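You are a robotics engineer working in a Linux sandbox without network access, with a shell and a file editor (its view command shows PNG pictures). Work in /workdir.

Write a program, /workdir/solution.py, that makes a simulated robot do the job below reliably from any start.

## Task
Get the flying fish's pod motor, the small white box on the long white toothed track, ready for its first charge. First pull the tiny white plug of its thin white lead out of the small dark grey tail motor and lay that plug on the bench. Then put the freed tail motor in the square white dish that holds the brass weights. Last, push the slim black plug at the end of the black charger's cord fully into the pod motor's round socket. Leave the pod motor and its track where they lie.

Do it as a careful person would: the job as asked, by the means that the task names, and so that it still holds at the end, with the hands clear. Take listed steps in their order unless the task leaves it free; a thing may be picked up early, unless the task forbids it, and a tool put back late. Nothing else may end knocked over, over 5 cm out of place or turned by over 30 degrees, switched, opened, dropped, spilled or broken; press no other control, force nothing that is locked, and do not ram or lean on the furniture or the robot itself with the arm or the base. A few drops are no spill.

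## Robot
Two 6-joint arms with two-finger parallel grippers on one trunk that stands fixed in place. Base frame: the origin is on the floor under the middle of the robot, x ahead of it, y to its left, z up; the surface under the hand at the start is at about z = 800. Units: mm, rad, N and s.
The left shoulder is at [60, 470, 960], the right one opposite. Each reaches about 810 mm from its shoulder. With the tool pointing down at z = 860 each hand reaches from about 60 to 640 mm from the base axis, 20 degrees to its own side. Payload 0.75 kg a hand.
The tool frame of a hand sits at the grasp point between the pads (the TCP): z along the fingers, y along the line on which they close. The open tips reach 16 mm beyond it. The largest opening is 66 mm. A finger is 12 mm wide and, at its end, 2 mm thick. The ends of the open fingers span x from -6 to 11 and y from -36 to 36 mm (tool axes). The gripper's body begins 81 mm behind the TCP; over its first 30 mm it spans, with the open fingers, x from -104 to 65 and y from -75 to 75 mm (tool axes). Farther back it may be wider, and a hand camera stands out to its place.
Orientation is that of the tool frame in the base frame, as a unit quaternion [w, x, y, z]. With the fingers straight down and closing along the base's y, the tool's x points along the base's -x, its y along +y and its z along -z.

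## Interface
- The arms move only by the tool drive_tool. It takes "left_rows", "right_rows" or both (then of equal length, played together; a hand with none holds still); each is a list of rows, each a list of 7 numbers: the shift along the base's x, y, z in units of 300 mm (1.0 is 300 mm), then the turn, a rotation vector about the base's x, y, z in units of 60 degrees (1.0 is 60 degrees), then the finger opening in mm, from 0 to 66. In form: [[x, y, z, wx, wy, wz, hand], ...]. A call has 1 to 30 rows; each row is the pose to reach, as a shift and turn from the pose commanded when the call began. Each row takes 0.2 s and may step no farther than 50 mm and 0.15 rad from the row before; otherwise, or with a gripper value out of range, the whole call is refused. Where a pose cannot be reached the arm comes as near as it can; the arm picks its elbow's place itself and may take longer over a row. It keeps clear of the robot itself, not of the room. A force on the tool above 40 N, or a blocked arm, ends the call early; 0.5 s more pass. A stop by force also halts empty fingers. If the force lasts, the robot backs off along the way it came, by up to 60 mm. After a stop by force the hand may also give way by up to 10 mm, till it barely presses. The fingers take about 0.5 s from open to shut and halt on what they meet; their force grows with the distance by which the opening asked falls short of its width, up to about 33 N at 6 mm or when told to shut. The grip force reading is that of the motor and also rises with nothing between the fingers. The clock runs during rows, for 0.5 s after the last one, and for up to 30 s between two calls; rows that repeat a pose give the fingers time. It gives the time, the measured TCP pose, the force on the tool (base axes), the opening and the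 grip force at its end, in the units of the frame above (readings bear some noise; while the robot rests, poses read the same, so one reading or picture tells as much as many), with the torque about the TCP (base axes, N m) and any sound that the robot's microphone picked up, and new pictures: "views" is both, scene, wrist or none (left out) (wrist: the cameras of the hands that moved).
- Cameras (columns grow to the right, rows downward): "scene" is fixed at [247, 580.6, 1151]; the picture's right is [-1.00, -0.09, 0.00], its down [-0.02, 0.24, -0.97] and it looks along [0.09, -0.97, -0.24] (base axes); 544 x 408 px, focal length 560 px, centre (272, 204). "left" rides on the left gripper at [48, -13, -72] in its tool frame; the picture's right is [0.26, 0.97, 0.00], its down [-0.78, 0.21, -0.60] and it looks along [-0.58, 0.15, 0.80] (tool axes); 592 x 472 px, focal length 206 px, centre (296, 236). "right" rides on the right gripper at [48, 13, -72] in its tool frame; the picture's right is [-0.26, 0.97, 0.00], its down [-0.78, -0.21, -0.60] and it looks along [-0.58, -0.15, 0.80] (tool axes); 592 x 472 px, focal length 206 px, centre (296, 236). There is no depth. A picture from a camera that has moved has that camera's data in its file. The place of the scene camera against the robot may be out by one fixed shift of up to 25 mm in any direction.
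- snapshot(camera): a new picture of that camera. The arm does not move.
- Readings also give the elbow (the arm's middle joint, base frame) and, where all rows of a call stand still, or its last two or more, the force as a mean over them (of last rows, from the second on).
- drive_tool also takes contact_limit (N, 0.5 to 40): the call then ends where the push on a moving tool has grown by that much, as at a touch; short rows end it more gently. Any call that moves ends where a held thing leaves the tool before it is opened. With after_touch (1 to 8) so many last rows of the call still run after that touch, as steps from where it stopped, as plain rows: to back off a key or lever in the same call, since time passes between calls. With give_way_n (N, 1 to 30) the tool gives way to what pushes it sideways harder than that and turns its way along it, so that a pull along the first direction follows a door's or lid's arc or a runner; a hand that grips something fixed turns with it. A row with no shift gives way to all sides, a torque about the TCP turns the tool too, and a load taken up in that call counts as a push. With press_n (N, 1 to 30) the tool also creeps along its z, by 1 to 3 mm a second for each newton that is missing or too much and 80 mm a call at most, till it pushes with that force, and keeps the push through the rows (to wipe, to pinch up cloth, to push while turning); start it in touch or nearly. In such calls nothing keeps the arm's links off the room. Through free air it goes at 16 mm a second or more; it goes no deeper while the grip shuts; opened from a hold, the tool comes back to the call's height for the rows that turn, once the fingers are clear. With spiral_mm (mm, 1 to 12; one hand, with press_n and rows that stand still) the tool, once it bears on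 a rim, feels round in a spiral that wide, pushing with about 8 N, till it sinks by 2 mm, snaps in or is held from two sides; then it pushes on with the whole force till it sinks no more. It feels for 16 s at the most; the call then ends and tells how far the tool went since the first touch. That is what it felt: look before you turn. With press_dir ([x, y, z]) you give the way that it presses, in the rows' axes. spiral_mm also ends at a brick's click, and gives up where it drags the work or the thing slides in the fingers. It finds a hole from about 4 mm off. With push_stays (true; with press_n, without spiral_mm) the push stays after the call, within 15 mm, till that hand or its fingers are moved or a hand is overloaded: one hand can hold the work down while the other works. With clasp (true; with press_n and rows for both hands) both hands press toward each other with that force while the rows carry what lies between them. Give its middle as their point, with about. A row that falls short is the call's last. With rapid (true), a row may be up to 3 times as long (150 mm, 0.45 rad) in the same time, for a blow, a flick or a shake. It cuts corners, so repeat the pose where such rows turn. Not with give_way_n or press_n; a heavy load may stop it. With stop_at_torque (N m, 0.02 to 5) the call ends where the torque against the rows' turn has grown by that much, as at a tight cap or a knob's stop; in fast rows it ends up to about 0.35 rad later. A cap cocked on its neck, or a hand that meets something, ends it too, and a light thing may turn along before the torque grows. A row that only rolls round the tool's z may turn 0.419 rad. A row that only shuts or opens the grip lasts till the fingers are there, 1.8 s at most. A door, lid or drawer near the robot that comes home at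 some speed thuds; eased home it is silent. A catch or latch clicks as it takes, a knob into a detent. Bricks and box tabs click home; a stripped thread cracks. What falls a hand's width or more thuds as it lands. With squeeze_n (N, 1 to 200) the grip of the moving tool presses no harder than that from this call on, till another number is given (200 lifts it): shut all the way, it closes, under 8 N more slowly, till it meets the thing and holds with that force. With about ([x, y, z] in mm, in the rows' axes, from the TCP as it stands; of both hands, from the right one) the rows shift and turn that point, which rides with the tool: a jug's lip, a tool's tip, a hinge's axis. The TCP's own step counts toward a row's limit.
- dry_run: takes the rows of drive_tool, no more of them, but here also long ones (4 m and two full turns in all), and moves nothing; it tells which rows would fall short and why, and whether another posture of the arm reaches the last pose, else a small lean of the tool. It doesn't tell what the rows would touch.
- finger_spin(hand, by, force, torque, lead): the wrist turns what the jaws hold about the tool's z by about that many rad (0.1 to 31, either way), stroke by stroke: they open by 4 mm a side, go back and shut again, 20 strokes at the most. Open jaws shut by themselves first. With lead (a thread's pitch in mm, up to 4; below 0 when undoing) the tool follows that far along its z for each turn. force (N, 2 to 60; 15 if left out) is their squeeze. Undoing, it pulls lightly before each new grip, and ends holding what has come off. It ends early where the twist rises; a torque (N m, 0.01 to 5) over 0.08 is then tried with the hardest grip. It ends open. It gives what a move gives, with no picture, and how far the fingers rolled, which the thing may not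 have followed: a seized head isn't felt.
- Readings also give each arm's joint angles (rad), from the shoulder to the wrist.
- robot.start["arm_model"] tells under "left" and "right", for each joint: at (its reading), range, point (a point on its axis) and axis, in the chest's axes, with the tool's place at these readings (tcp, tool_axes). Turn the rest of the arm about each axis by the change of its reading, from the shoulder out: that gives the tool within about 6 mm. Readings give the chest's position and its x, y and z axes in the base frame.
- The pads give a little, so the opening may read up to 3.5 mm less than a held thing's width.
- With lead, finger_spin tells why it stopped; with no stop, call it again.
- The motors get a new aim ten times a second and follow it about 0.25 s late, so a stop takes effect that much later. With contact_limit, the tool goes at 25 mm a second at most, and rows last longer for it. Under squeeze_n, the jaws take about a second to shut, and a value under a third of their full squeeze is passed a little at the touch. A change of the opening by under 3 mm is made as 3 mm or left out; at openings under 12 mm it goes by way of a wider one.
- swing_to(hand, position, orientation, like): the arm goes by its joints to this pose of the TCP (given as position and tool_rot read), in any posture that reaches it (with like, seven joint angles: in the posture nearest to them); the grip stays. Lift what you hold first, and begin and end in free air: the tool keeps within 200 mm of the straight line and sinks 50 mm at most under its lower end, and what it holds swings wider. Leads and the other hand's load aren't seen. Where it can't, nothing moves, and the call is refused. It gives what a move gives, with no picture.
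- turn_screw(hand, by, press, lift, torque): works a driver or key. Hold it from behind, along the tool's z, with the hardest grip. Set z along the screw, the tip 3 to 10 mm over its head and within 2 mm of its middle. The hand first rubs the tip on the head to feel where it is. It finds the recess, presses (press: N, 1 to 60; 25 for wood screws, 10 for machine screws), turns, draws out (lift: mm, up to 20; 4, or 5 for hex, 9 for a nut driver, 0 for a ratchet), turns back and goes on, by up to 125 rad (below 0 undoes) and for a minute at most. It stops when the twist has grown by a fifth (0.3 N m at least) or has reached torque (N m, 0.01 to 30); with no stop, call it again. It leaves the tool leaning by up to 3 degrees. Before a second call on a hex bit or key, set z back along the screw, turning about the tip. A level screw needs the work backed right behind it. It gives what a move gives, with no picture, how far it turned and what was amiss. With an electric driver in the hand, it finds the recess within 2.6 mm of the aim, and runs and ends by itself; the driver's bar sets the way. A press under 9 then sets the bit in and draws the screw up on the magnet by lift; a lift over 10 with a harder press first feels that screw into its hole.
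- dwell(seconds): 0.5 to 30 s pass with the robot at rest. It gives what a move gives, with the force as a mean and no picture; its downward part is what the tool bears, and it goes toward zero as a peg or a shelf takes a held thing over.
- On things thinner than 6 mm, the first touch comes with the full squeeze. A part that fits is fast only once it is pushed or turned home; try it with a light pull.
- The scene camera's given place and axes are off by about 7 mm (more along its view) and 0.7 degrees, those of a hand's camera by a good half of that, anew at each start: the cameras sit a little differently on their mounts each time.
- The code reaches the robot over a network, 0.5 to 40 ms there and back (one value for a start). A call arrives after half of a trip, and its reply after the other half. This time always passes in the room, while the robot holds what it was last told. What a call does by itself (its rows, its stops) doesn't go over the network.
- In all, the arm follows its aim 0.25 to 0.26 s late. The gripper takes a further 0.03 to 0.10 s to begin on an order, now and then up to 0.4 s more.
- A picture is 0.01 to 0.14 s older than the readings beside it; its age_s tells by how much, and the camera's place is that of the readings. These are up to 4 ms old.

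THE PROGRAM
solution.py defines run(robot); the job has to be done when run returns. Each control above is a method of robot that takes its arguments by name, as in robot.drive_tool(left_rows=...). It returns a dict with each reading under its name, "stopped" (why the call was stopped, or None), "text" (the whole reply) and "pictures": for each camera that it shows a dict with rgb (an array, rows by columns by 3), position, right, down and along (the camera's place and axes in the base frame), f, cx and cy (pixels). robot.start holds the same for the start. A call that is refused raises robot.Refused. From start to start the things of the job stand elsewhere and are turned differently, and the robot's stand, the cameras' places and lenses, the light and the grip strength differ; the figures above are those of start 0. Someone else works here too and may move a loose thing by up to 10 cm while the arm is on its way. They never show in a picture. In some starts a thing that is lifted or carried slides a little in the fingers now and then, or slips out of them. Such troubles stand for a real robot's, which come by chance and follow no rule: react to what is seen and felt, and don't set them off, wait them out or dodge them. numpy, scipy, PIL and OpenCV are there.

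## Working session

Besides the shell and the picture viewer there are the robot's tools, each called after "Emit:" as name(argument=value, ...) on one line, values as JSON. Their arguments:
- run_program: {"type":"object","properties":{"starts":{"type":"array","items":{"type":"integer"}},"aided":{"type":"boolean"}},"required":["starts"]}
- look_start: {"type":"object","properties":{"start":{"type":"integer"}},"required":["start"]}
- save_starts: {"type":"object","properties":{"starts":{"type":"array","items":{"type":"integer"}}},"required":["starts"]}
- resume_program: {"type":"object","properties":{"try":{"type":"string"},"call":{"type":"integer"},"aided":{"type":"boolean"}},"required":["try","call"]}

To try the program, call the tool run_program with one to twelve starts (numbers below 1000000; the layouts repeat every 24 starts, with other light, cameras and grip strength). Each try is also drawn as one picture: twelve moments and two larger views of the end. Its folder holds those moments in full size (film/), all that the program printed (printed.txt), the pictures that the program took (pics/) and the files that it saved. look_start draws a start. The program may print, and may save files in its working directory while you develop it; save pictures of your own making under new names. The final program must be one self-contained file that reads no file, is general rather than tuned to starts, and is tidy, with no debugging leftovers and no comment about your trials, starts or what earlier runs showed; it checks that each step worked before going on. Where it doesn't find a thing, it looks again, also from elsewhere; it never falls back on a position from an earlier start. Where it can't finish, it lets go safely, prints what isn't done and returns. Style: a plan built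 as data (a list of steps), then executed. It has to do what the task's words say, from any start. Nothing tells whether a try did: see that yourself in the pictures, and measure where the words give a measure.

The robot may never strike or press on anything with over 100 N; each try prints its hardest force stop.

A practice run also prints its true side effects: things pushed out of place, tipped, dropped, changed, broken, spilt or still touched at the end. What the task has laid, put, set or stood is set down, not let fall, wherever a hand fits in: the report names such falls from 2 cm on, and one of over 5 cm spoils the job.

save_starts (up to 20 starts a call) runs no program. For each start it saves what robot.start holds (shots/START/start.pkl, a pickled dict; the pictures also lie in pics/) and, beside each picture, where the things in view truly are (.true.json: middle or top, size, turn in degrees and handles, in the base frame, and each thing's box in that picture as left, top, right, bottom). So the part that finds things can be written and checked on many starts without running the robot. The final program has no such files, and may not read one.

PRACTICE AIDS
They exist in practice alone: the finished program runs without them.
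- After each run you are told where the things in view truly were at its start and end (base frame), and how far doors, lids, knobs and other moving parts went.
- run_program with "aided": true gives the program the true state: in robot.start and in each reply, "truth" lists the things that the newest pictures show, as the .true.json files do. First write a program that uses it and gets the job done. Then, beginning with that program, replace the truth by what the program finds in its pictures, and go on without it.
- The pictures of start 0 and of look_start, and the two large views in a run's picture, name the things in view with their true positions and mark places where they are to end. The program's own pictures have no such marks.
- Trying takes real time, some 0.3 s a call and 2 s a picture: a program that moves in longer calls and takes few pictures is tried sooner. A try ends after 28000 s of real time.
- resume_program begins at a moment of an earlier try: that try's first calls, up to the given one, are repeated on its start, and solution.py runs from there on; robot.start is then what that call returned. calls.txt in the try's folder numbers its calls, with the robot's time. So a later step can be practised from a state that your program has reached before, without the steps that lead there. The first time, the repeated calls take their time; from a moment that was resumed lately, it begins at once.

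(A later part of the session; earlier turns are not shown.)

```bash
cd /workdir; cat src/c_vision.py src/d_arm.py
```

```text
# ---------------------------------------------------------------- pictures

def sample(image, pixels):
    return map_coordinates(image, [pixels[..., 1], pixels[..., 0]], order=1)


class View:
    """One picture of a hand camera. Poses given to it are in the camera's frame."""

    DIRECTIONS = 16
    BORDER = 64

    def __init__(self, picture):
        self.rgb = picture["rgb"].astype(np.float32)
        self.focal = picture["f"]
        self.centre = np.array([picture["cx"], picture["cy"]]) - 0.5
        self.grey = self.rgb.mean(2)
        self.fine = self.slopes(0.8)
        self.coarse = self.direction_maps()
        self.cover([])

    def slopes(self, blur):
        """Gradients of brightness and of tint, relative to the brightness around."""
        around = 2 * (cv2.GaussianBlur(self.grey, (0, 0), 6) + 15)
        tint = self.rgb @ np.float32([1.5, -0.9, -0.6])
        layers = cv2.GaussianBlur(self.grey, (0, 0), blur), cv2.GaussianBlur(tint, (0, 0), blur + 0.4)
        return [cv2.Sobel(layer, -1, dx, 1 - dx, ksize=1) / around for layer in layers for dx in (1, 0)]

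    @staticmethod
    def strength(slopes, normal, tone):
        """How clearly an edge with this outward normal and tone shows in these gradients."""
        parts = []
        for dx, dy in (slopes[:2], slopes[2:]):
            across = dx * normal[..., 0] + dy * normal[..., 1]
            parts.append(across * across * across / (dx * dx + dy * dy + 1e-9))
        return np.where(tone == PLAIN, np.sqrt(parts[0] ** 2 + parts[1] ** 2), np.maximum(-tone * parts[0], 0))

    def direction_maps(self):
        """Widened edge strength for each direction: first for toned edges, then for plain ones."""
        slopes, maps = self.slopes(1.0), []
        for tone, full in ((BRIGHT, 0.12), (PLAIN, 0.05)):
            layers = []
            for angle in np.arange(self.DIRECTIONS) * 2 * np.pi / self.DIRECTIONS:
                found = self.strength(slopes, np.float32([np.cos(angle), np.sin(angle)]), tone)
                found = cv2.dilate(np.minimum(found / full, 1), np.ones((2, 2)), anchor=(0, 0))
                layers.append(cv2.filter2D(found, -1, np.full((2, 2), 0.25), anchor=(1, 1)))
            maps += list(layers - 0.7 * cv2.blur(np.mean(layers, 0), (5, 5)))
        maps = 100 * np.array(maps)
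        maps[self.DIRECTIONS:, self.white_areas()] = 0
        return maps.astype(np.int8)

    def white_areas(self):
        """Broad bright patches and their borders, whose many edges would pass for any plain shape."""
        bright = cv2.medianBlur(self.grey.astype(np.uint8), 7) > 1.7 * np.median(self.grey[:160])
        return cv2.dilate(bright.astype(np.uint8), np.ones((7, 7))) > 0

    def project(self, points):
        return points[..., :2] / np.maximum(points[..., 2:], 3) * self.focal + self.centre

    def ray(self, pixels):
        return np.insert((pixels - self.centre) / self.focal, 2, 1, axis=-1)

    def cover(self, parts):
        """Marks what these convex parts hide."""
        free = np.zeros(self.grey.shape, np.uint8)
        free[1:-1, 1:-1] = 1
        for points in parts:
            if points[:, 2].max() > 3:
                cv2.fillConvexPoly(free, cv2.convexHull(self.project(points).round().astype(np.int32)), 0)
        self.free = cv2.erode(free, np.ones((5, 5))).astype(np.float32)
        self.padded = None

    def edges(self, shape, at):
        """The shape's edge samples: points, pixels, outward normals, tones and weights."""
        seen, outline = shape.edges_seen(place(inv(at)))
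        points = apply(at, shape.point[seen])
        pixels = self.project(points)
        run = self.project(apply(at, shape.point[seen] + shape.along[seen])) - pixels
        length = norm(run, axis=1) + 1e-9
        outward = self.project(points + (shape.side_a + shape.side_b)[seen] @ at[:3, :3].T / 10) - pixels
        normals = run[:, ::-1] * (1, -1) / length[:, None]
        normals *= np.sign(np.sum(normals * outward, 1))[:, None]
        weights = np.minimum(length, 3) * shape.importance[seen] * (points[:, 2] > 20)
        return shape.point[seen], pixels, normals, shape.tone[seen] * outline, weights

    def pixel_rates(self, at, points):
        """How the pixels of these points of a thing move with a twist of the thing."""
        there = apply(at, points)
        rates = np.concatenate([np.tile(np.eye(2), (len(there), 1, 1)),
                                -(there[:, :2] / there[:, 2:])[..., None]], 2)
        rates = rates * (self.focal / there[:, 2, None, None]) @ at[:3, :3]
        return np.concatenate([np.cross(points[:, None], rates), rates], 2)

    def slide(self, shape, at, window):
        """Scores of the shape's central edges for all shifts of up to window pixels."""
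        points, pixels, normals, tones, weights = self.edges(shape, at)
        spots = pixels.round().astype(int) + self.BORDER - window
        limit = np.array(self.grey.shape[::-1]) + 2 * (self.BORDER - window)
        weights = weights * (norm(points, axis=1) < 70)
        usable = weights * np.all((spots >= 0) & (spots < limit), 1)
        if usable.sum() < 20:
            return np.zeros((2 * window + 1,) * 2)
        if self.padded is None:
            self.padded = np.pad(self.coarse * (self.free > 0), [(0, 0)] + [(self.BORDER,) * 2] * 2)
        picks = np.searchsorted(np.cumsum(usable), np.linspace(0.002, 0.998, 150) * usable.sum())
        angles = np.arctan2(normals[:, 1], normals[:, 0]) + np.pi * (tones == DARK)
        layers = np.round(angles * self.DIRECTIONS / (2 * np.pi)).astype(int) % self.DIRECTIONS
        layers += self.DIRECTIONS * (tones == PLAIN)
        windows = sliding_window_view(self.padded, (2 * window + 1,) * 2, axis=(1, 2))
        total = windows[layers[picks], spots[picks, 1], spots[picks, 0]].sum(0, dtype=np.int16)
        return total * (usable.sum() / weights.sum() / (100 * len(picks)))

    def nearest_edges(self, pixels, normals, tones, radius):
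        """For each sample, the distance along its normal to the best edge, and that edge's strength."""
        steps = np.arange(-radius - 0.5, radius + 0.6, 0.5)
        line = pixels[:, None] + steps[:, None] * normals[:, None]
        found = self.strength([sample(s, line) for s in self.fine], normals[:, None], tones[:, None])
        before, middle, after = found[:, :-2], found[:, 1:-1], found[:, 2:]
        merit = np.minimum(middle, 0.06 + 0.15 * middle) * np.exp(-(steps[1:-1] / radius) ** 2)
        merit *= (middle >= before) & (middle > after)
        best = np.arange(len(pixels)), merit.argmax(1)
        bend = np.minimum(before[best] - 2 * middle[best] + after[best], -1e-9)
        distance = steps[best[1] + 1] + np.clip((before[best] - after[best]) / bend / 4, -0.5, 0.5)
        return distance, middle[best] * (merit[best] > 0)

    def refine(self, shape, at, guess, doubt):
        """Draws the shape onto the edges; gives a Match, or None if too little of it shows."""
        for radius in (5, 4, 3, 2.5, 2, 1.5, 1.5):
            edges = self.edges(shape, at)
            shows = (sample(self.free, edges[1]) > 0.99) & (edges[4] > 0)
            points, pixels, normals, tones, weights = (values[shows] for values in edges)
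            if weights.sum() < 25:
                return None
            distance, strength = self.nearest_edges(pixels, normals, tones, radius)
            clear = np.minimum(strength / np.where(tones == PLAIN, 0.04, 0.08), 1)
            rates = np.einsum("pi,pij->pj", normals, self.pixel_rates(at, points))
            pull, step = inv(doubt) @ twist_of(inv(at) @ guess), np.zeros(6)
            for _ in range(3):
                trust = 0.3 * weights * clear / (1 + (3 * (distance - rates @ step) / radius) ** 2)
                information = rates.T * trust @ rates
                step = np.linalg.solve(information + inv(doubt), rates.T * trust @ distance + pull)
            at = nudged(at, step)
        hit = weights * clear * np.exp(-(distance - rates @ step) ** 2)
        central = norm(edges[0], axis=1) < 70
        off = twist_of(inv(guess) @ at)
        return Match(at, information, hit[central[shows]].sum(), weights[central[shows]].sum(),
                     edges[4][central].sum(), off @ inv(doubt) @ off)

    def share_shown(self, shape, at):
        points, pixels, _, _, weights = self.edges(shape, at)
        weights = weights * (norm(points, axis=1) < 70)
        return weights @ sample(self.free, pixels) / max(weights.sum(), 1)

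    def candidates(self, shape, trials, doubt):
        """The trial poses, each slid to where it fits best within this covariance; best first."""
        ranked = []
        for at in trials:
            rates = self.pixel_rates(at, shape.middle[None])[0]
            scatter = rates @ doubt @ rates.T + 4 * np.eye(2)
            window = int(min(3.5 * np.sqrt(scatter.diagonal().max()), 40))
            scores = self.slide(shape, at, window)
            best = np.array(np.unravel_index(scores.argmax(), scores.shape))[::-1] - window
            ranked.append((scores.max(), nudged(at, doubt @ rates.T @ inv(scatter) @ best)))
        return [at for score, at in sorted(ranked, key=lambda entry: -entry[0]) if score > 0]

    def match(self, shape, guess, doubt):
        """The best Match around a guess of this covariance, or None."""
        draws = np.random.default_rng(0).multivariate_normal(np.zeros(6), 1.5 * doubt, 40)
        starts = [guess] + self.candidates(shape, [guess, *nudged(guess, draws)], doubt)[:3]
        return best_of(self.refine(shape, at, guess, doubt) for at in starts)


class Match:
    """A shape's pose in a camera's frame, with the share of its visible edges that were found."""

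    def __init__(self, at, information, found, visible, whole, surprise):
        self.at, self.information, self.surprise = at, information, surprise
        self.quality = found / max(visible, 1)
        self.shown = visible / max(whole, 1)
        self.merit = (self.quality - 0.25) * np.sqrt(self.shown) - 0.003 * surprise


def best_of(matches):
    return max(filter(None, matches), key=lambda match: match.merit, default=None)


# ---------------------------------------------------------------- arms

JOINTS = [0, 1, 3, 4, 5, 6]
WRIST_REACH = 595.0
DEAD_BAND = np.array([3, 18, 8, 3, 5, 3]) * 1e-3


def aim(tip, heading, lean):
    """Tool poses with the fingertips at tip, the camera facing heading and the fingers slanting that way."""
    slant = pose(-np.asarray(lean)[..., None] * np.array([0, 1, 0])) @ pose((np.pi, 0, 0))
    return upright(*np.moveaxis(np.asarray(tip, float), -1, 0), heading) @ slant @ shift(*-TIP)


def tip_of(tools):
    return apply(tools, [TIP])[..., 0, :]


def camera_pose(picture):
    axes = np.transpose([picture[name] for name in ("right", "down", "along")])
    return pose(Rotation.from_matrix(axes).as_rotvec(), picture["position"])


class Arm:
    """Kinematics and readings of one arm, and the estimated errors of its joints and camera."""

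    def __init__(self, side, start):
        self.side = side
        model = start["arm_model"][side]
        chest = pose(Rotation.from_matrix(np.transpose(start["chest axes"])).as_rotvec(),
                     start["chest position"])
        self.rest = np.array(model["at"])[JOINTS]
        self.limits = np.array(model["range"])[JOINTS]
        self.points = apply(chest, model["point"])[JOINTS]
        self.axes = np.array(model["axis"])[JOINTS] @ chest[:3, :3].T
        self.axes /= norm(self.axes, axis=1)[:, None]
        self.rest_tool = chest @ pose(Rotation.from_matrix(np.transpose(model["tool_axes"])).as_rotvec(),
                                      model["tcp"])
        self.shoulder = self.points[1]
        self.wrist_length = (place(self.rest_tool) - self.points[4]) @ self.rest_tool[:3, 2]
        self.read(start)
        self.offsets = np.zeros(6)
        self.command, self.way = self.joints, np.zeros(6)
        self.band = np.array([-DEAD_BAND, DEAD_BAND])
        self.asked_opening = min(self.opening, 66.0)
        self.mount = inv(self.reading) @ camera_pose(start["pictures"][side])
        self.calibrated = False

    def read(self, reply):
        w, x, y, z = reply[self.side + "_tool_rot"]
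        self.reading = pose(Rotation.from_quat([x, y, z, w]).as_rotvec(), reply[self.side + "_position"])
        self.joints = self.inverse(self.reading, np.array(reply[self.side + "_joint angles"])[JOINTS])
        self.opening = reply[self.side + "_grip_width"]
        self.force = np.array(reply[self.side + "_wrist_force"])

    @property
    def tool(self):
        return self.forward(self.joints + self.offsets)[0]

    @property
    def camera(self):
        return self.tool @ self.mount

    def forward(self, joints):
        """The tool's pose, and the joints' axes and points on them."""
        chain, axes, points = np.eye(4), [], []
        for index, (axis, point) in enumerate(zip(self.axes, self.points)):
            turn = pose((joints - self.rest)[..., index, None] * axis)
            turn[..., :3, 3] = point - turn[..., :3, :3] @ point
            chain = chain @ turn
            axes.append(chain[..., :3, :3] @ axis)
            points.append(chain[..., :3, :3] @ point + place(chain))
        return chain @ self.rest_tool, np.stack(axes, -2), np.stack(points, -2)

    def rates(self, at):
        """The twist, in its own frame, of a pose that rides on the tool, per turn of each joint."""
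        _, axes, points = self.forward(self.joints + self.offsets)
        return np.hstack([axes @ at[:3, :3], np.cross(axes, place(at) - points) @ at[:3, :3]]).T

    def inverse(self, tools, joints):
        """The joint angles near the given ones that bring the tool nearest to these poses."""
        for _ in range(25):
            there, axes, points = self.forward(joints)
            miss = np.concatenate([200 * turn_of(tools @ inv(there)), place(tools) - place(there)], -1)
            rates = np.concatenate([200 * axes, np.cross(axes, place(there)[..., None, :] - points)], -1)
            normal = rates @ np.swapaxes(rates, -1, -2) + 50 * np.eye(6)
            step = np.linalg.solve(normal, rates @ miss[..., None])[..., 0]
            joints = joints + step / np.maximum(1, np.abs(step).max(-1, keepdims=True) / 0.4)
            if np.abs(step).max() < 1e-5:
                break
        return joints

    def wrist(self, tools):
        """The wrist's centre as seen from the shoulder."""
        return place(tools) - self.wrist_length * tools[..., :3, 2] - self.shoulder

    def bearing(self, tools):
        wrist = self.wrist(tools)
        return np.arctan2(wrist[..., 1], wrist[..., 0])

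    def roll(self, tools):
        """The hand's yaw against the arm's plane; the last joint keeps it from passing a half turn."""
        return wrap(np.arctan2(-tools[..., 0, 1], tools[..., 1, 1]) - self.bearing(tools))

    def posture(self, tools):
        """Joint angles for these poses, with the elbow up and the wrist bent down."""
        seed = np.zeros(tools.shape[:-2] + (6,)) + (0, 0.5, 1.4, 0, 1.0, 0)
        for joint, angle in ((0, self.bearing), (5, self.roll)):
            seed[..., joint] = self.rest[joint] + np.sign(self.axes[joint, 2]) * (
                angle(tools) - angle(self.rest_tool))
        return self.inverse(tools, seed)

    def path(self, goal, step):
        """Tool poses on a straight way to the goal, turning the way that the last joint allows."""
        start = self.tool
        spin = self.roll(goal) - self.roll(start) + wrap(self.bearing(goal) - self.bearing(start))
        rest = turn_of(pose(-spin * UP) @ goal @ inv(start))
        way = tip_of(goal) - tip_of(start)
        count = int(np.ceil(max(norm(way) / step, (abs(spin) + norm(rest)) / 0.09, 1)))
        share = np.arange(1, count + 1)[:, None] / count
        turned = pose(share * spin * UP) @ pose(share * rest) @ pose(turn_of(start))
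        tools = pose(at=tip_of(start) + share * way) @ turned @ shift(*-TIP)
        wrist = self.wrist(tools)
        tools[:, :2, 3] -= wrist[:, :2] * np.maximum(1 - WRIST_REACH / norm(wrist, axis=1), 0)[:, None]
        return tools

    def rows(self, tools):
        """Rows through these poses. Each joint's command leads it by its dead band, the way it turns."""
        before = self.forward(self.command)[0]
        low, high = self.band.mean(0) + 0.9 * (self.band - self.band.mean(0))
        joints, lead, commands = self.joints, self.command - self.joints, []
        self.way, play = np.zeros(6), np.zeros(6)
        for tool in tools:
            step = self.inverse(tool, joints + self.offsets) - self.offsets - joints
            joints, play = joints + step, np.clip(play + step / 0.0012, -1, 1)
            self.way = np.where(np.abs(play) == 1, play, self.way)
            lead = np.select([play == 1, play == -1], [np.maximum(lead, high), np.minimum(lead, low)], lead)
            commands.append(joints + lead)
        self.command = commands[-1]
        commands = self.forward(np.array(commands))[0]
        return np.c_[(place(commands) - place(before)) / 300, turn_of(commands @ inv(before)) / (60 * DEG),
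                     [self.asked_opening] * len(commands)].tolist()

    def rebase(self):
        """Notes that the robot has set the command to where the arm stands."""
        self.command, self.band = self.joints, self.band - self.band.mean(0)

    def review(self, moved):
        """Learns the edges of the dead bands from how far the joints that slid trail their command."""
        lead = self.command - self.joints
        width = self.band[1] - self.band[0]
        for edge, way in enumerate((-1, 1)):
            slid = (self.way == way) & (way * moved > 0.004)
            seen = np.clip(way * (lead - self.band[1 - edge]), 1.4 * DEAD_BAND, 3 * DEAD_BAND)
            width = np.where(slid & (np.abs(moved) < 0.05), (width + 2 * seen) / 3, width)
            self.band[edge, slid], self.band[1 - edge, slid] = lead[slid], (lead - way * width)[slid]
        self.way = np.zeros(6)
```

```bash
cd /workdir; cat src/e_world.py src/f_plan.py
```

```text
# ---------------------------------------------------------------- what is known

JOINT_PLAY = np.diag((np.array([0.3, 0.3, 0.4, 0.7, 0.7, 0.7]) * DEG) ** 2)
MODEL_ERROR = spread(0.3, 0.3)


def on_surface(turn, slide):
    """Covariance of a thing that stands on a surface."""
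    return spread((0.3, 0.3, turn), (slide, slide, 0.3))


class Thing:
    """A thing's shape and its pose: in the base frame, or in the tool frame of the arm that holds it."""

    def __init__(self, name, shape, width, quality_to_track, quality_to_find, surface=BENCH):
        self.name, self.shape, self.width, self.surface = name, SHAPES[shape], width, surface
        self.quality_to_track, self.quality_to_find = quality_to_track, quality_to_find
        self.local = self.holder = self.taken_from = None

    def accepts(self, match):
        return (bool(match) and match.quality > self.quality_to_track
                and match.shown > 0.2 and match.surprise < 45)

    def forget(self):
        self.local = self.holder = None

    @property
    def at(self):
        return self.holder.tool @ self.local if self.holder else self.local

    def parts(self):
        return [apply(self.at, points) for points in self.shape.parts]


class World:
    """Kalman filter over the arms' joint offsets and the things' poses."""

    def __init__(self, arms, things):
        self.arms, self.things = arms, things
        self.slot = {owner: slice(6 * index, 6 * index + 6) for index, owner in enumerate(arms + things)}
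        self.covariance = np.eye(6 * len(self.slot)) * (2.2 * DEG) ** 2

    def loosen(self, owner, covariance):
        self.covariance[self.slot[owner], self.slot[owner]] += covariance

    def assume(self, thing, at, covariance, holder=None):
        """Starts afresh with a thing at this pose in the base frame."""
        thing.holder, thing.local = holder, inv(holder.tool) @ at if holder else at
        self.covariance[self.slot[thing]] = self.covariance[:, self.slot[thing]] = 0
        self.loosen(thing, covariance)

    def expect(self, arm, thing):
        """A thing's pose in an arm's camera, its dependence on the state, and its covariance."""
        rates = np.zeros((6, len(self.covariance)))
        rates[:, self.slot[thing]] = np.eye(6)
        rates[:, self.slot[arm]] = -arm.rates(thing.at)
        if thing.holder:
            rates[:, self.slot[thing.holder]] += thing.holder.rates(thing.at)
        return inv(arm.camera) @ thing.at, rates, rates @ self.covariance @ rates.T + MODEL_ERROR

    def learn(self, arm, thing, match):
        guess, rates, doubt = self.expect(arm, thing)
        gain = self.covariance @ rates.T @ inv(doubt)
        change = gain @ twist_of(inv(guess) @ match.at)
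        self.covariance -= gain @ (doubt - inv(inv(doubt) + match.information)) @ gain.T
        self.covariance = (self.covariance + self.covariance.T) / 2
        for other in self.arms:
            other.offsets = other.offsets + change[self.slot[other]]
        for other in self.known():
            other.local = nudged(other.local, change[self.slot[other]])

    def known(self):
        return [thing for thing in self.things if thing.local is not None]

    def prepare(self, view, arm, thing=None):
        """Marks what the hands and the other held things hide from this arm's camera."""
        parts = [apply(other.tool, points) for other in self.arms for points in hand_parts(other.opening)
                 if other is not arm or points[:, 0].max() < 40]
        parts += [points for other in self.known() if other.holder and other is not thing
                  for points in other.parts()]
        view.cover([apply(inv(arm.camera), points) for points in parts])

    def track(self, view, arm, thing):
        """Matches a thing near where it is expected."""
        self.prepare(view, arm, thing)
        guess, _, doubt = self.expect(arm, thing)
        return view.match(thing.shape, guess, doubt)

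    def in_sight(self, view, arm, thing):
        """Whether enough of a thing should show, from near and steep enough, for a safe match."""
        self.prepare(view, arm, thing)
        sight = place(arm.camera) - place(thing.at)
        return (norm(sight) < min(420, 2 * sight[2])
                and view.share_shown(thing.shape, inv(arm.camera) @ thing.at) > 0.6)

    def search(self, view, arm, thing, region, turns):
        """The best match of a thing standing anywhere in a region (x range, y range) at these yaws."""
        self.prepare(view, arm, thing)
        eye = inv(arm.camera)
        tile = np.clip(0.3 * (place(arm.camera)[2] - thing.surface), 30, 90)
        x, y, yaw = grid(*(np.arange(low + tile / 2, high + tile / 2, tile) for low, high in region), turns)
        trials = upright(x, y, thing.surface, yaw)
        there = place(eye @ trials)
        inside = np.all(np.abs(view.project(there) - view.centre) < view.centre + 20, 1)
        trials = eye @ trials[inside & (norm(there, axis=1) < 450)]
        best = best_of(view.refine(thing.shape, at, *self.standing(arm, thing, at))
                       for at in view.candidates(thing.shape, trials, on_surface(0, tile / 5))[:12])
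        return best and best_of(view.match(thing.shape, *self.standing(arm, thing, at))
                                for at in (best.at, thing.shape.reversed(best.at)))

    def standing(self, arm, thing, at):
        """Guess and covariance for a thing seen at a rough pose, given only what it stands on."""
        found = arm.camera @ at
        eye, middle = place(arm.camera), apply(found, [thing.shape.middle])[0]
        middle = eye + (middle - eye) * (thing.surface + thing.shape.middle[2] - eye[2]) / (middle - eye)[2]
        found = upright(*middle, yaw_of(found)) @ shift(*-thing.shape.middle)
        rates = arm.rates(found)
        doubt = rates @ self.covariance[self.slot[arm], self.slot[arm]] @ rates.T + on_surface(5, 5)
        return inv(arm.camera) @ found, doubt

    def adopt(self, arm, thing, match):
        """Takes over a match of a thing whose place was not known."""
        self.assume(thing, level(arm.camera @ match.at, thing.surface), on_surface(30, 50))
        self.learn(arm, thing, match)


def match_fingers(view, arm):
    """Matches the outline of the open fingers, which shows where the camera really sits."""
    fingers = Shape([(points, DARK) for points in pair(FINGER_END, arm.opening)], step=0.7, creases=False,
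                    keep=lambda x, y, z: z > (-15 if x > 0 else -29))
    view.cover([])
    return view.match(fingers, inv(arm.mount), spread(0.3, (3.0, 3.0, 4.0)))


def shows_lead_plug(view, motor_at):
    """Whether the place of the lead's plug on the tail motor is white."""
    top = apply(motor_at, box(about(1.5), (-40, -36), [18.3]))
    return np.median(sample(view.grey, view.project(top))) > 1.5 * np.median(view.grey[:160])


def find_weights(view, dish_at):
    """Where weights stand in the dish's frame: brass up their near side, and none round their foot."""
    warmth = (view.rgb[..., 0] - view.rgb[..., 2]) / (3 * view.grey + 30)
    x, y = grid(*[np.arange(-40, 40.1, 1)] * 2)
    eye = place(inv(dish_at))
    frames = dish_at @ upright(x, y, DISH_FLOOR, np.arctan2(eye[1] - y, eye[0] - x))

    def warmth_at(radius, angles, heights):
        angle, z = grid(np.array(angles) * DEG, heights)
        points = np.c_[radius * np.cos(angle), radius * np.sin(angle), z]
        return sample(warmth, view.project(apply(frames, points)))

    side = warmth_at(WEIGHT_RADIUS - 0.7, (-70, -35, 0, 35, 70), (4, 8, 12))
    around = warmth_at(WEIGHT_RADIUS + 1.5, (-90, -45, 0, 45, 90), [0])
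    plain = np.median(side)
    side, around = (np.clip((values - plain - 0.02) / 0.1, 0, 1).mean(1) for values in (side, around))
    score, centres, weights = side - around, np.c_[x, y], []
    while score.max() > 0.5:
        distance = norm(centres - centres[score.argmax()], axis=1)
        weights.append(centres[(distance < 4) & (score > 0.85 * score.max())].mean(0))
        score[distance < 2 * WEIGHT_RADIUS] = 0
    return weights

# ---------------------------------------------------------------- choosing grips and places

def edge_points(parts, step):
    return Shape([(points, PLAIN) for points in parts], step).point


def hand_points(opening):
    return np.vstack([edge_points(hand_parts(opening), 30), edge_points(pair(FINGER_END, opening), 8)])


def block(at, xs, ys, top):
    """An obstacle: an upright prism over a rectangle in the frame at."""
    return inv(at @ shift(np.mean(xs), np.mean(ys))), np.array([np.ptp(xs) / 2, np.ptp(ys) / 2, top])


def clearance(poses, points, obstacles):
    """For each pose, the least distance of these points of it from the obstacles."""
    least = np.full(poses.shape[:-2], 100.0)
    for frame, size in obstacles:
        there = apply(frame @ poses, points)
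        there[..., :2] = np.abs(there[..., :2])
        least = np.minimum(least, norm(np.maximum(there - size, 0), axis=-1).min(-1))
    return least


def ease(arm, tools, opening, obstacles, room=12.0):
    """How well an arm takes these poses: 1 is with comfort, 0 is at one of its limits."""
    result = np.minimum((WRIST_REACH - norm(arm.wrist(tools), axis=-1)) / 30, 1)
    near = result > 0
    if near.any():
        tools = tools[near]
        joints = arm.posture(tools) - arm.offsets
        to_limit = np.minimum(joints - arm.limits[:, 0], arm.limits[:, 1] - joints).min(-1)
        body_height = apply(tools, np.vstack(HAND_BODY))[..., 2].min(-1) - BENCH
        free = clearance(tools, hand_points(opening), obstacles)
        result[near] = np.min([result[near], (to_limit - 0.05) / 0.2, (joints[:, 4] - 0.15) / 0.25,
                               (body_height - 30) / 15, free / room - 0.1], 0)
    return result


def motor_grip(side, lean):
    """The tool in the motor's frame, across the gearbox; side 1 is from the end with the lead."""
    return aim((0, 0, 16.5), side * np.pi / 2, lean)


MOTOR_OPENING = 40
HOLDING_GRIP = motor_grip(-1, 32 * DEG)
LEAD_PLUG_GRIP = aim((0, -40.3, 12), np.pi / 2, 32 * DEG)
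LEAD_PLUG_WIDTH, PULL_LENGTH = 6.5, 35.0
WEIGHT_OPENING, WEIGHT_SHIFT = 24, 35.0
POD_GRIP = aim((-0.3, 7, 25), -np.pi / 2, 33 * DEG)
PLUG_GRIP = aim((0, 1.0, 4.9), np.pi / 2, 32 * DEG)


def best_carry(arms, start, goals, worth, obstacles, room=12.0):
    """The best way to carry the motor to one of the goals: (score, arm, grip, goal)."""
    options = []
    for arm, side, lean in itertools.product(arms, (1, -1), (24, 30, 36)):
        grip = motor_grip(side, lean * DEG)
        first = ease(arm, (start @ grip)[None], MOTOR_OPENING, obstacles)[0]
        if first > 0:
            score = np.minimum(first, ease(arm, goals @ grip, GEARBOX_WIDTH + 6, obstacles, room))
            turn = np.abs(arm.roll(goals @ grip) - arm.roll(start @ grip))
            score = np.where(turn < 2.2, np.minimum(score, worth), -1)
            index = np.argmax(score - 0.03 * turn)
            options.append((score[index] - 0.03 * turn[index] - 0.002 * lean, arm, grip, goals[index]))
    return max(options, key=lambda option: option[0], default=(-1, None, None, None))


def spots_around(start):
    x, y, yaw = grid(np.arange(-135, 136, 15), np.arange(-135, 136, 15), np.arange(-60, 61, 15) * DEG)
    return upright(x + place(start)[0], y + place(start)[1], BENCH, yaw + yaw_of(start))


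def freedom(spots, obstacles):
    """How free, up to 1, places on the bench are for the motor and for its plug when that is pulled."""
    outline = edge_points([box(about(16), (-85, 42), (0, 1))], 12)
    return np.minimum(clearance(spots, outline, obstacles) / 20 - 0.1, 1)


def gap_to_motor(spots, weights):
    """The distance between the motor's foot and weights."""
    beyond = np.abs(apply(inv(spots), np.insert(weights, 2, 0, axis=-1))[..., :2]) - MOTOR_FOOT
    return norm(np.maximum(beyond, 0), axis=-1) - WEIGHT_RADIUS


def room_in_dish(spots, weights):
    """The motor's least distance from the walls and the weights; all is in the dish's frame."""
    corners = apply(spots, box(about(MOTOR_FOOT[0]), about(MOTOR_FOOT[1]), [0]))[..., :2]
    to_walls = 8 - norm(np.maximum(np.abs(corners) - (DISH_INSIDE - 8), 0), axis=-1)
    return np.hstack([to_walls, gap_to_motor(spots, np.reshape(weights, (-1, 2)))]).min(1)


def wall_spots(across, along):
    """Poses for the motor along each wall of the dish, both ways round."""
    wall, way = (angles[:, None] for angles in grid(np.arange(4) * np.pi / 2, [0, np.pi]))
    return upright(0, 0, 0, wall) @ upright(across, along, DISH_FLOOR, way)


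def berths(weights):
    """The roomiest pose for the motor along each wall, with the room it leaves."""
    across, along = grid(np.arange(15, 28, 0.5), np.arange(-3, 3.1, 1))
    spots = wall_spots(across, along)
    rooms = np.array([room_in_dish(row, weights) for row in spots])
    best = np.arange(len(spots)), np.argmax(rooms - 0.02 * np.abs(along), axis=1)
    return spots[best], rooms[best]


def new_place_for(weight, others, berth):
    """A place near by in the dish where a weight is clear of the berth, the walls and the others."""
    places = np.transpose(grid(*[np.arange(-30, 30.1, 2)] * 2))
    room = np.min([gap_to_motor(berth, places) - 2, DISH_INSIDE - np.abs(places).max(1) - 13,
                   *(norm(places - other, axis=1) - 18 for other in others)], 0)
    way = norm(places - weight, axis=1)
    return places[np.argmax(np.where(way <= WEIGHT_SHIFT, np.minimum(room, 7) - 0.1 * way, -np.inf))]


def best_grip(arms, grips, frames, opening, obstacles, room=12.0):
    """The arm and the grip, of those listed in the order of preference, that suit all these frames."""
    scores = np.array([np.min([ease(arm, at @ grips, opening, obstacles, room) for at in frames], 0)
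                       for arm in arms])
    turns = np.array([np.abs(arm.roll(frames[0] @ grips) - arm.roll(arm.tool)) for arm in arms])
    scores *= 1 - 0.2 * np.linspace(0, 1, len(grips)) - 0.04 * turns
    arm, grip = np.unravel_index(scores.argmax(), scores.shape)
    return scores.max(), arms[arm], grips[grip]


def all_round(tip, leans):
    lean, heading = grid(np.array(leans) * DEG, np.arange(0, 360, 15) * DEG)
    return aim(tip, heading, lean)
```

```bash
cd /workdir; cat src/g_worker.py
```

```text
# ---------------------------------------------------------------- moving and looking

TRAVEL_HEIGHT = BENCH + 95
WORK_AREA = ((230, 680), (-420, 260))
ALL_YAWS = np.arange(0, 360, 8) * DEG
SLIP = spread((3, 0.7, 0.7), (0.3, 2, 2))


def lookout(x, y):
    """A pose from which the camera overlooks the bench around (x, y)."""
    return aim((x - 25, y, BENCH + 185), np.pi, -15 * DEG)


class Worker:
    """Moves the arms and keeps the world up to date."""

    def __init__(self, robot):
        self.robot = robot
        self.left, self.right = self.arms = [Arm(side, robot.start) for side in ("left", "right")]
        self.pod = Thing("pod motor", "pod", 30, 0.55, 0.66)
        self.dish = Thing("dish", "dish", 100, 0.5, 0.61)
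        self.motor = Thing("tail motor", "plugged motor", GEARBOX_WIDTH, 0.38, 0.52)
        self.plug = Thing("charger plug", "plug", 2 * PLUG_RADIUS, 0.4, 0.61)
        self.weight = Thing("weight", "weight", 2 * WEIGHT_RADIUS, 0.4, 1, BENCH + DISH_FLOOR)
        self.world = World(self.arms, [self.pod, self.dish, self.motor, self.plug, self.weight])
        self.weights = []
        self.view = None
        self.sounds = ""

    def held_by(self, arm):
        return next((thing for thing in self.world.known() if thing.holder is arm), None)

    def take_in(self, reply, driven, touching=False):
        """Updates the arms from a reply and makes sure that the hands still have what they held."""
        self.sounds += str(reply.get("heard") or "")
        for arm in self.arms:
            before = arm.joints
            arm.read(reply)
            share = min(1, norm(arm.joints - before) / 0.5)
            self.world.loosen(arm, share * JOINT_PLAY)
            if self.held_by(arm):
                self.world.loosen(self.held_by(arm), share * SLIP)
            if reply["stopped"] and arm in driven:
                arm.rebase()
            else:
                arm.review((arm.joints - before) * (not touching))
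        for thing in self.world.known():
            if thing.holder and thing.holder.opening < thing.width - 5:
                thing.forget()
                raise Trouble(f"the {thing.name} has slipped out of the fingers")
        return reply

    def drive(self, paths, touching=False):
        """Plays tool paths, {arm: poses}, together."""
        length = max(map(len, paths.values()))
        for first in range(0, length, 28):
            indices = [*range(first, min(first + 28, length))]
            indices.append(indices[-1])
            rows = {arm.side + "_rows": arm.rows(path[np.minimum(indices, len(path) - 1)])
                    for arm, path in paths.items()}
            reply = self.take_in(self.robot.drive_tool(views="none", **rows), paths, touching)
            if reply["stopped"]:
                raise Trouble(f"a move was stopped: {reply['stopped']}")

    def move(self, arm, goal, step=30.0, within=4.0):
        """Goes straight to a pose and trims the place until the readings are within this distance."""
        for _ in range(6):
            self.drive({arm: arm.path(goal, step)})
            miss = norm(tip_of(goal) - tip_of(arm.tool))
            if miss < within:
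                return
            if miss > 45:
                raise Trouble(f"the {arm.side} arm does not follow")
            step = min(step, 5.0)

    def travel(self, arm, goal, height=TRAVEL_HEIGHT, within=8.0):
        """Goes to a pose by way of a safe height for the fingertips."""
        for end in (arm.tool, goal):
            rise = height - tip_of(end)[2]
            if rise > 3:
                self.move(arm, shift(z=rise) @ end, 25, within)
        self.move(arm, goal, 25, within)

    def stay(self, arm, rows, views="none", **options):
        still = {arm.side + "_rows": [[0.0] * 6 + [arm.asked_opening]] * rows}
        return self.take_in(self.robot.drive_tool(views=views, **still, **options), [arm])

    def set_fingers(self, arm, opening):
        arm.asked_opening = float(np.clip(opening, 0, 66))
        self.stay(arm, 3)

    def park(self, *arms):
        for arm in arms:
            goal = lookout(320, 0.6 * arm.shoulder[1])
            if norm(place(goal) - place(arm.tool)) > 25:
                self.travel(arm, goal, within=15.0)

    def make_way_for(self, arm):
        self.park(*(other for other in self.arms if other is not arm))

    def look(self, arm, *wanted):
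        """Takes a picture and learns from the things in it; gives the wanted ones that it missed."""
        self.view = View(self.stay(arm, 1, "wrist")["pictures"][arm.side])
        if not arm.calibrated:
            fingers = match_fingers(self.view, arm)
            if fingers and fingers.quality > 0.8:
                arm.mount, arm.calibrated = inv(fingers.at), True
        missed = list(wanted)
        for thing in [*wanted, *(thing for thing in self.world.known() if thing not in wanted)]:
            self.world.loosen(thing, spread((0, 0, 0.3), (0.3, 0.3, 0)))
            if thing in wanted or self.world.in_sight(self.view, arm, thing):
                match = self.world.track(self.view, arm, thing)
                if thing.accepts(match) and (thing in wanted or match.surprise < 20):
                    self.world.learn(arm, thing, match)
                    missed = [other for other in missed if other is not thing]
        return missed

    def see(self, arm, *things):
        """Finds these things again, if need be in a second picture and a little farther off."""
        missed = self.look(arm, *things)
        for thing in missed:
            self.world.loosen(thing, spread(6, 4) if thing.holder else on_surface(6, 6))
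        for thing in missed and self.look(arm, *missed):
            raise Lost(thing)

    def discover(self, arm, thing):
        """Searches the arm's last picture for a thing whose place is not known."""
        match = self.world.search(self.view, arm, thing, WORK_AREA, ALL_YAWS)
        if thing.accepts(match) and match.quality > thing.quality_to_find and match.shown > 0.7:
            self.world.adopt(arm, thing, match)

    def inspect(self, thing):
        """Looks at a thing from near by and at a slant, clear of the fingers; gives the arm that looks."""
        views = all_round((0, 0, 10), (42, -27)) @ shift(-15, 0, -120)
        _, arm, view = best_grip(self.arms, views, [shift(*place(thing.at))], 66, [])
        self.make_way_for(arm)
        arm.asked_opening = 66.0
        self.travel(arm, shift(*place(thing.at)) @ view, within=15.0)
        self.see(arm, thing)
        return arm

    def servo(self, arm, things, goal, within, step=6.0, tries=5):
        """Looks and moves until the fingertips are at goal(), a pose worked out from these things."""
        for attempt in range(tries + 1):
            self.see(arm, *things)
            miss = inv(arm.tool) @ goal()
            if norm(tip_of(miss) - TIP) < within and norm(turn_of(miss)) < 2.5 * DEG:
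                return
            if attempt < tries:
                self.move(arm, goal(), step, 0.7 * within)
        if norm(tip_of(miss) - TIP) > 2 * within:
            raise Trouble(f"the {arm.side} hand does not get to its place")

    def obstacles(self, *left_out, weights=None):
        walls = ((46, 50), (-50, -46))
        blocks = {self.pod: [((-16, 25), about(28), 45), (about(11), about(175), 8)],
                  self.motor: [(about(16), about(42), 57)],
                  self.plug: [(about(5), about(21), 9)],
                  self.dish: [*[(wall, about(50), DISH_RIM) for wall in walls],
                              *[(about(50), wall, DISH_RIM) for wall in walls],
                              *[((x - 5, x + 5), (y - 5, y + 5), DISH_FLOOR + WEIGHT_HEIGHT)
                                for x, y in (self.weights if weights is None else weights)]]}
        return [block(thing.at, *size) for thing in self.world.known() if thing not in left_out
                for size in blocks.get(thing, [])]

    def reach(self, arm, thing, grip, opening, within=1.5, from_above=False):
        """Brings the open fingers around a thing, to a tool pose given in its frame."""
        def short_by(distance):
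            return thing.at @ (shift(z=distance) @ grip if from_above else grip @ shift(z=-distance))

        arm.asked_opening = opening
        self.travel(arm, short_by(45))
        self.servo(arm, [thing], lambda: short_by(45), 5.0, 12.0)
        self.move(arm, short_by(4), 8.0)
        self.servo(arm, [thing], lambda: short_by(0), within, 3.0)

    def check_grip(self, arm, width, what):
        if not width - 4 <= arm.opening <= width + 2.5:
            raise Trouble(f"the {arm.side} fingers stand at {arm.opening} mm on the {what}")

    def pinch(self, arm, width, what):
        self.set_fingers(arm, 0)
        self.check_grip(arm, width, what)

    def grasp(self, arm, thing):
        """Shuts the fingers on a thing, which centres and squares it between them."""
        thing.taken_from = thing.at
        self.pinch(arm, thing.width, thing.name)
        local = inv(arm.tool) @ thing.at
        across = local[:3, 0] * np.sign(local[1, 0])
        local = pose(np.cross(across, (0, 1, 0)), TIP) @ shift(*-TIP) @ local
        local[1, 3] -= apply(local, [thing.shape.parts[0].mean(0)])[0, 1]
        self.world.assume(thing, arm.tool @ local, spread(1.5, 1.0), arm)

    def carry(self, thing, goal, lift):
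        """Carries a held thing to this height above a pose, as low as the things on the way allow."""
        arm = thing.holder
        over = shift(z=lift) @ goal @ inv(thing.local)
        way, height = arm.path(over, 10) @ thing.local, place(goal)[2] + lift
        way[:, 2, 3] = 0
        while clearance(shift(z=height) @ way, thing.shape.point[::5], self.obstacles(thing)).min() < 4:
            height += 2
        self.travel(arm, over, height + tip_of(over)[2] - place(goal)[2] - lift, 4.0)

    def lower(self, arm, goal):
        """Goes down to a pose that lies just beyond a touch, without pressing on."""
        self.drive({arm: arm.path(goal, 3.0)}, touching=True)
        if tip_of(arm.tool)[2] > tip_of(goal)[2] + 6:
            self.drive({arm: arm.path(goal, 3.0)}, touching=True)

    def set_down(self, thing, goal, opening):
        """Lowers a held thing onto the surface at a pose and lets go of it there."""
        arm = thing.holder
        self.lower(arm, shift(z=-3) @ goal @ inv(thing.local))
        if place(thing.at)[2] > place(goal)[2] + 7:
            raise Trouble(f"the {thing.name} does not get down to its place")
        self.world.assume(thing, level(thing.at, place(goal)[2]), spread((1.5, 1.5, 3), (2, 2, 1)))
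        self.back_off(arm, opening)

    def back_off(self, arm, opening):
        """Opens the fingers, lifts them out and draws them back."""
        self.set_fingers(arm, opening)
        self.move(arm, shift(z=25) @ arm.tool, 6.0, 8.0)
        self.move(arm, arm.tool @ shift(z=-35), 12.0, 12.0)
```

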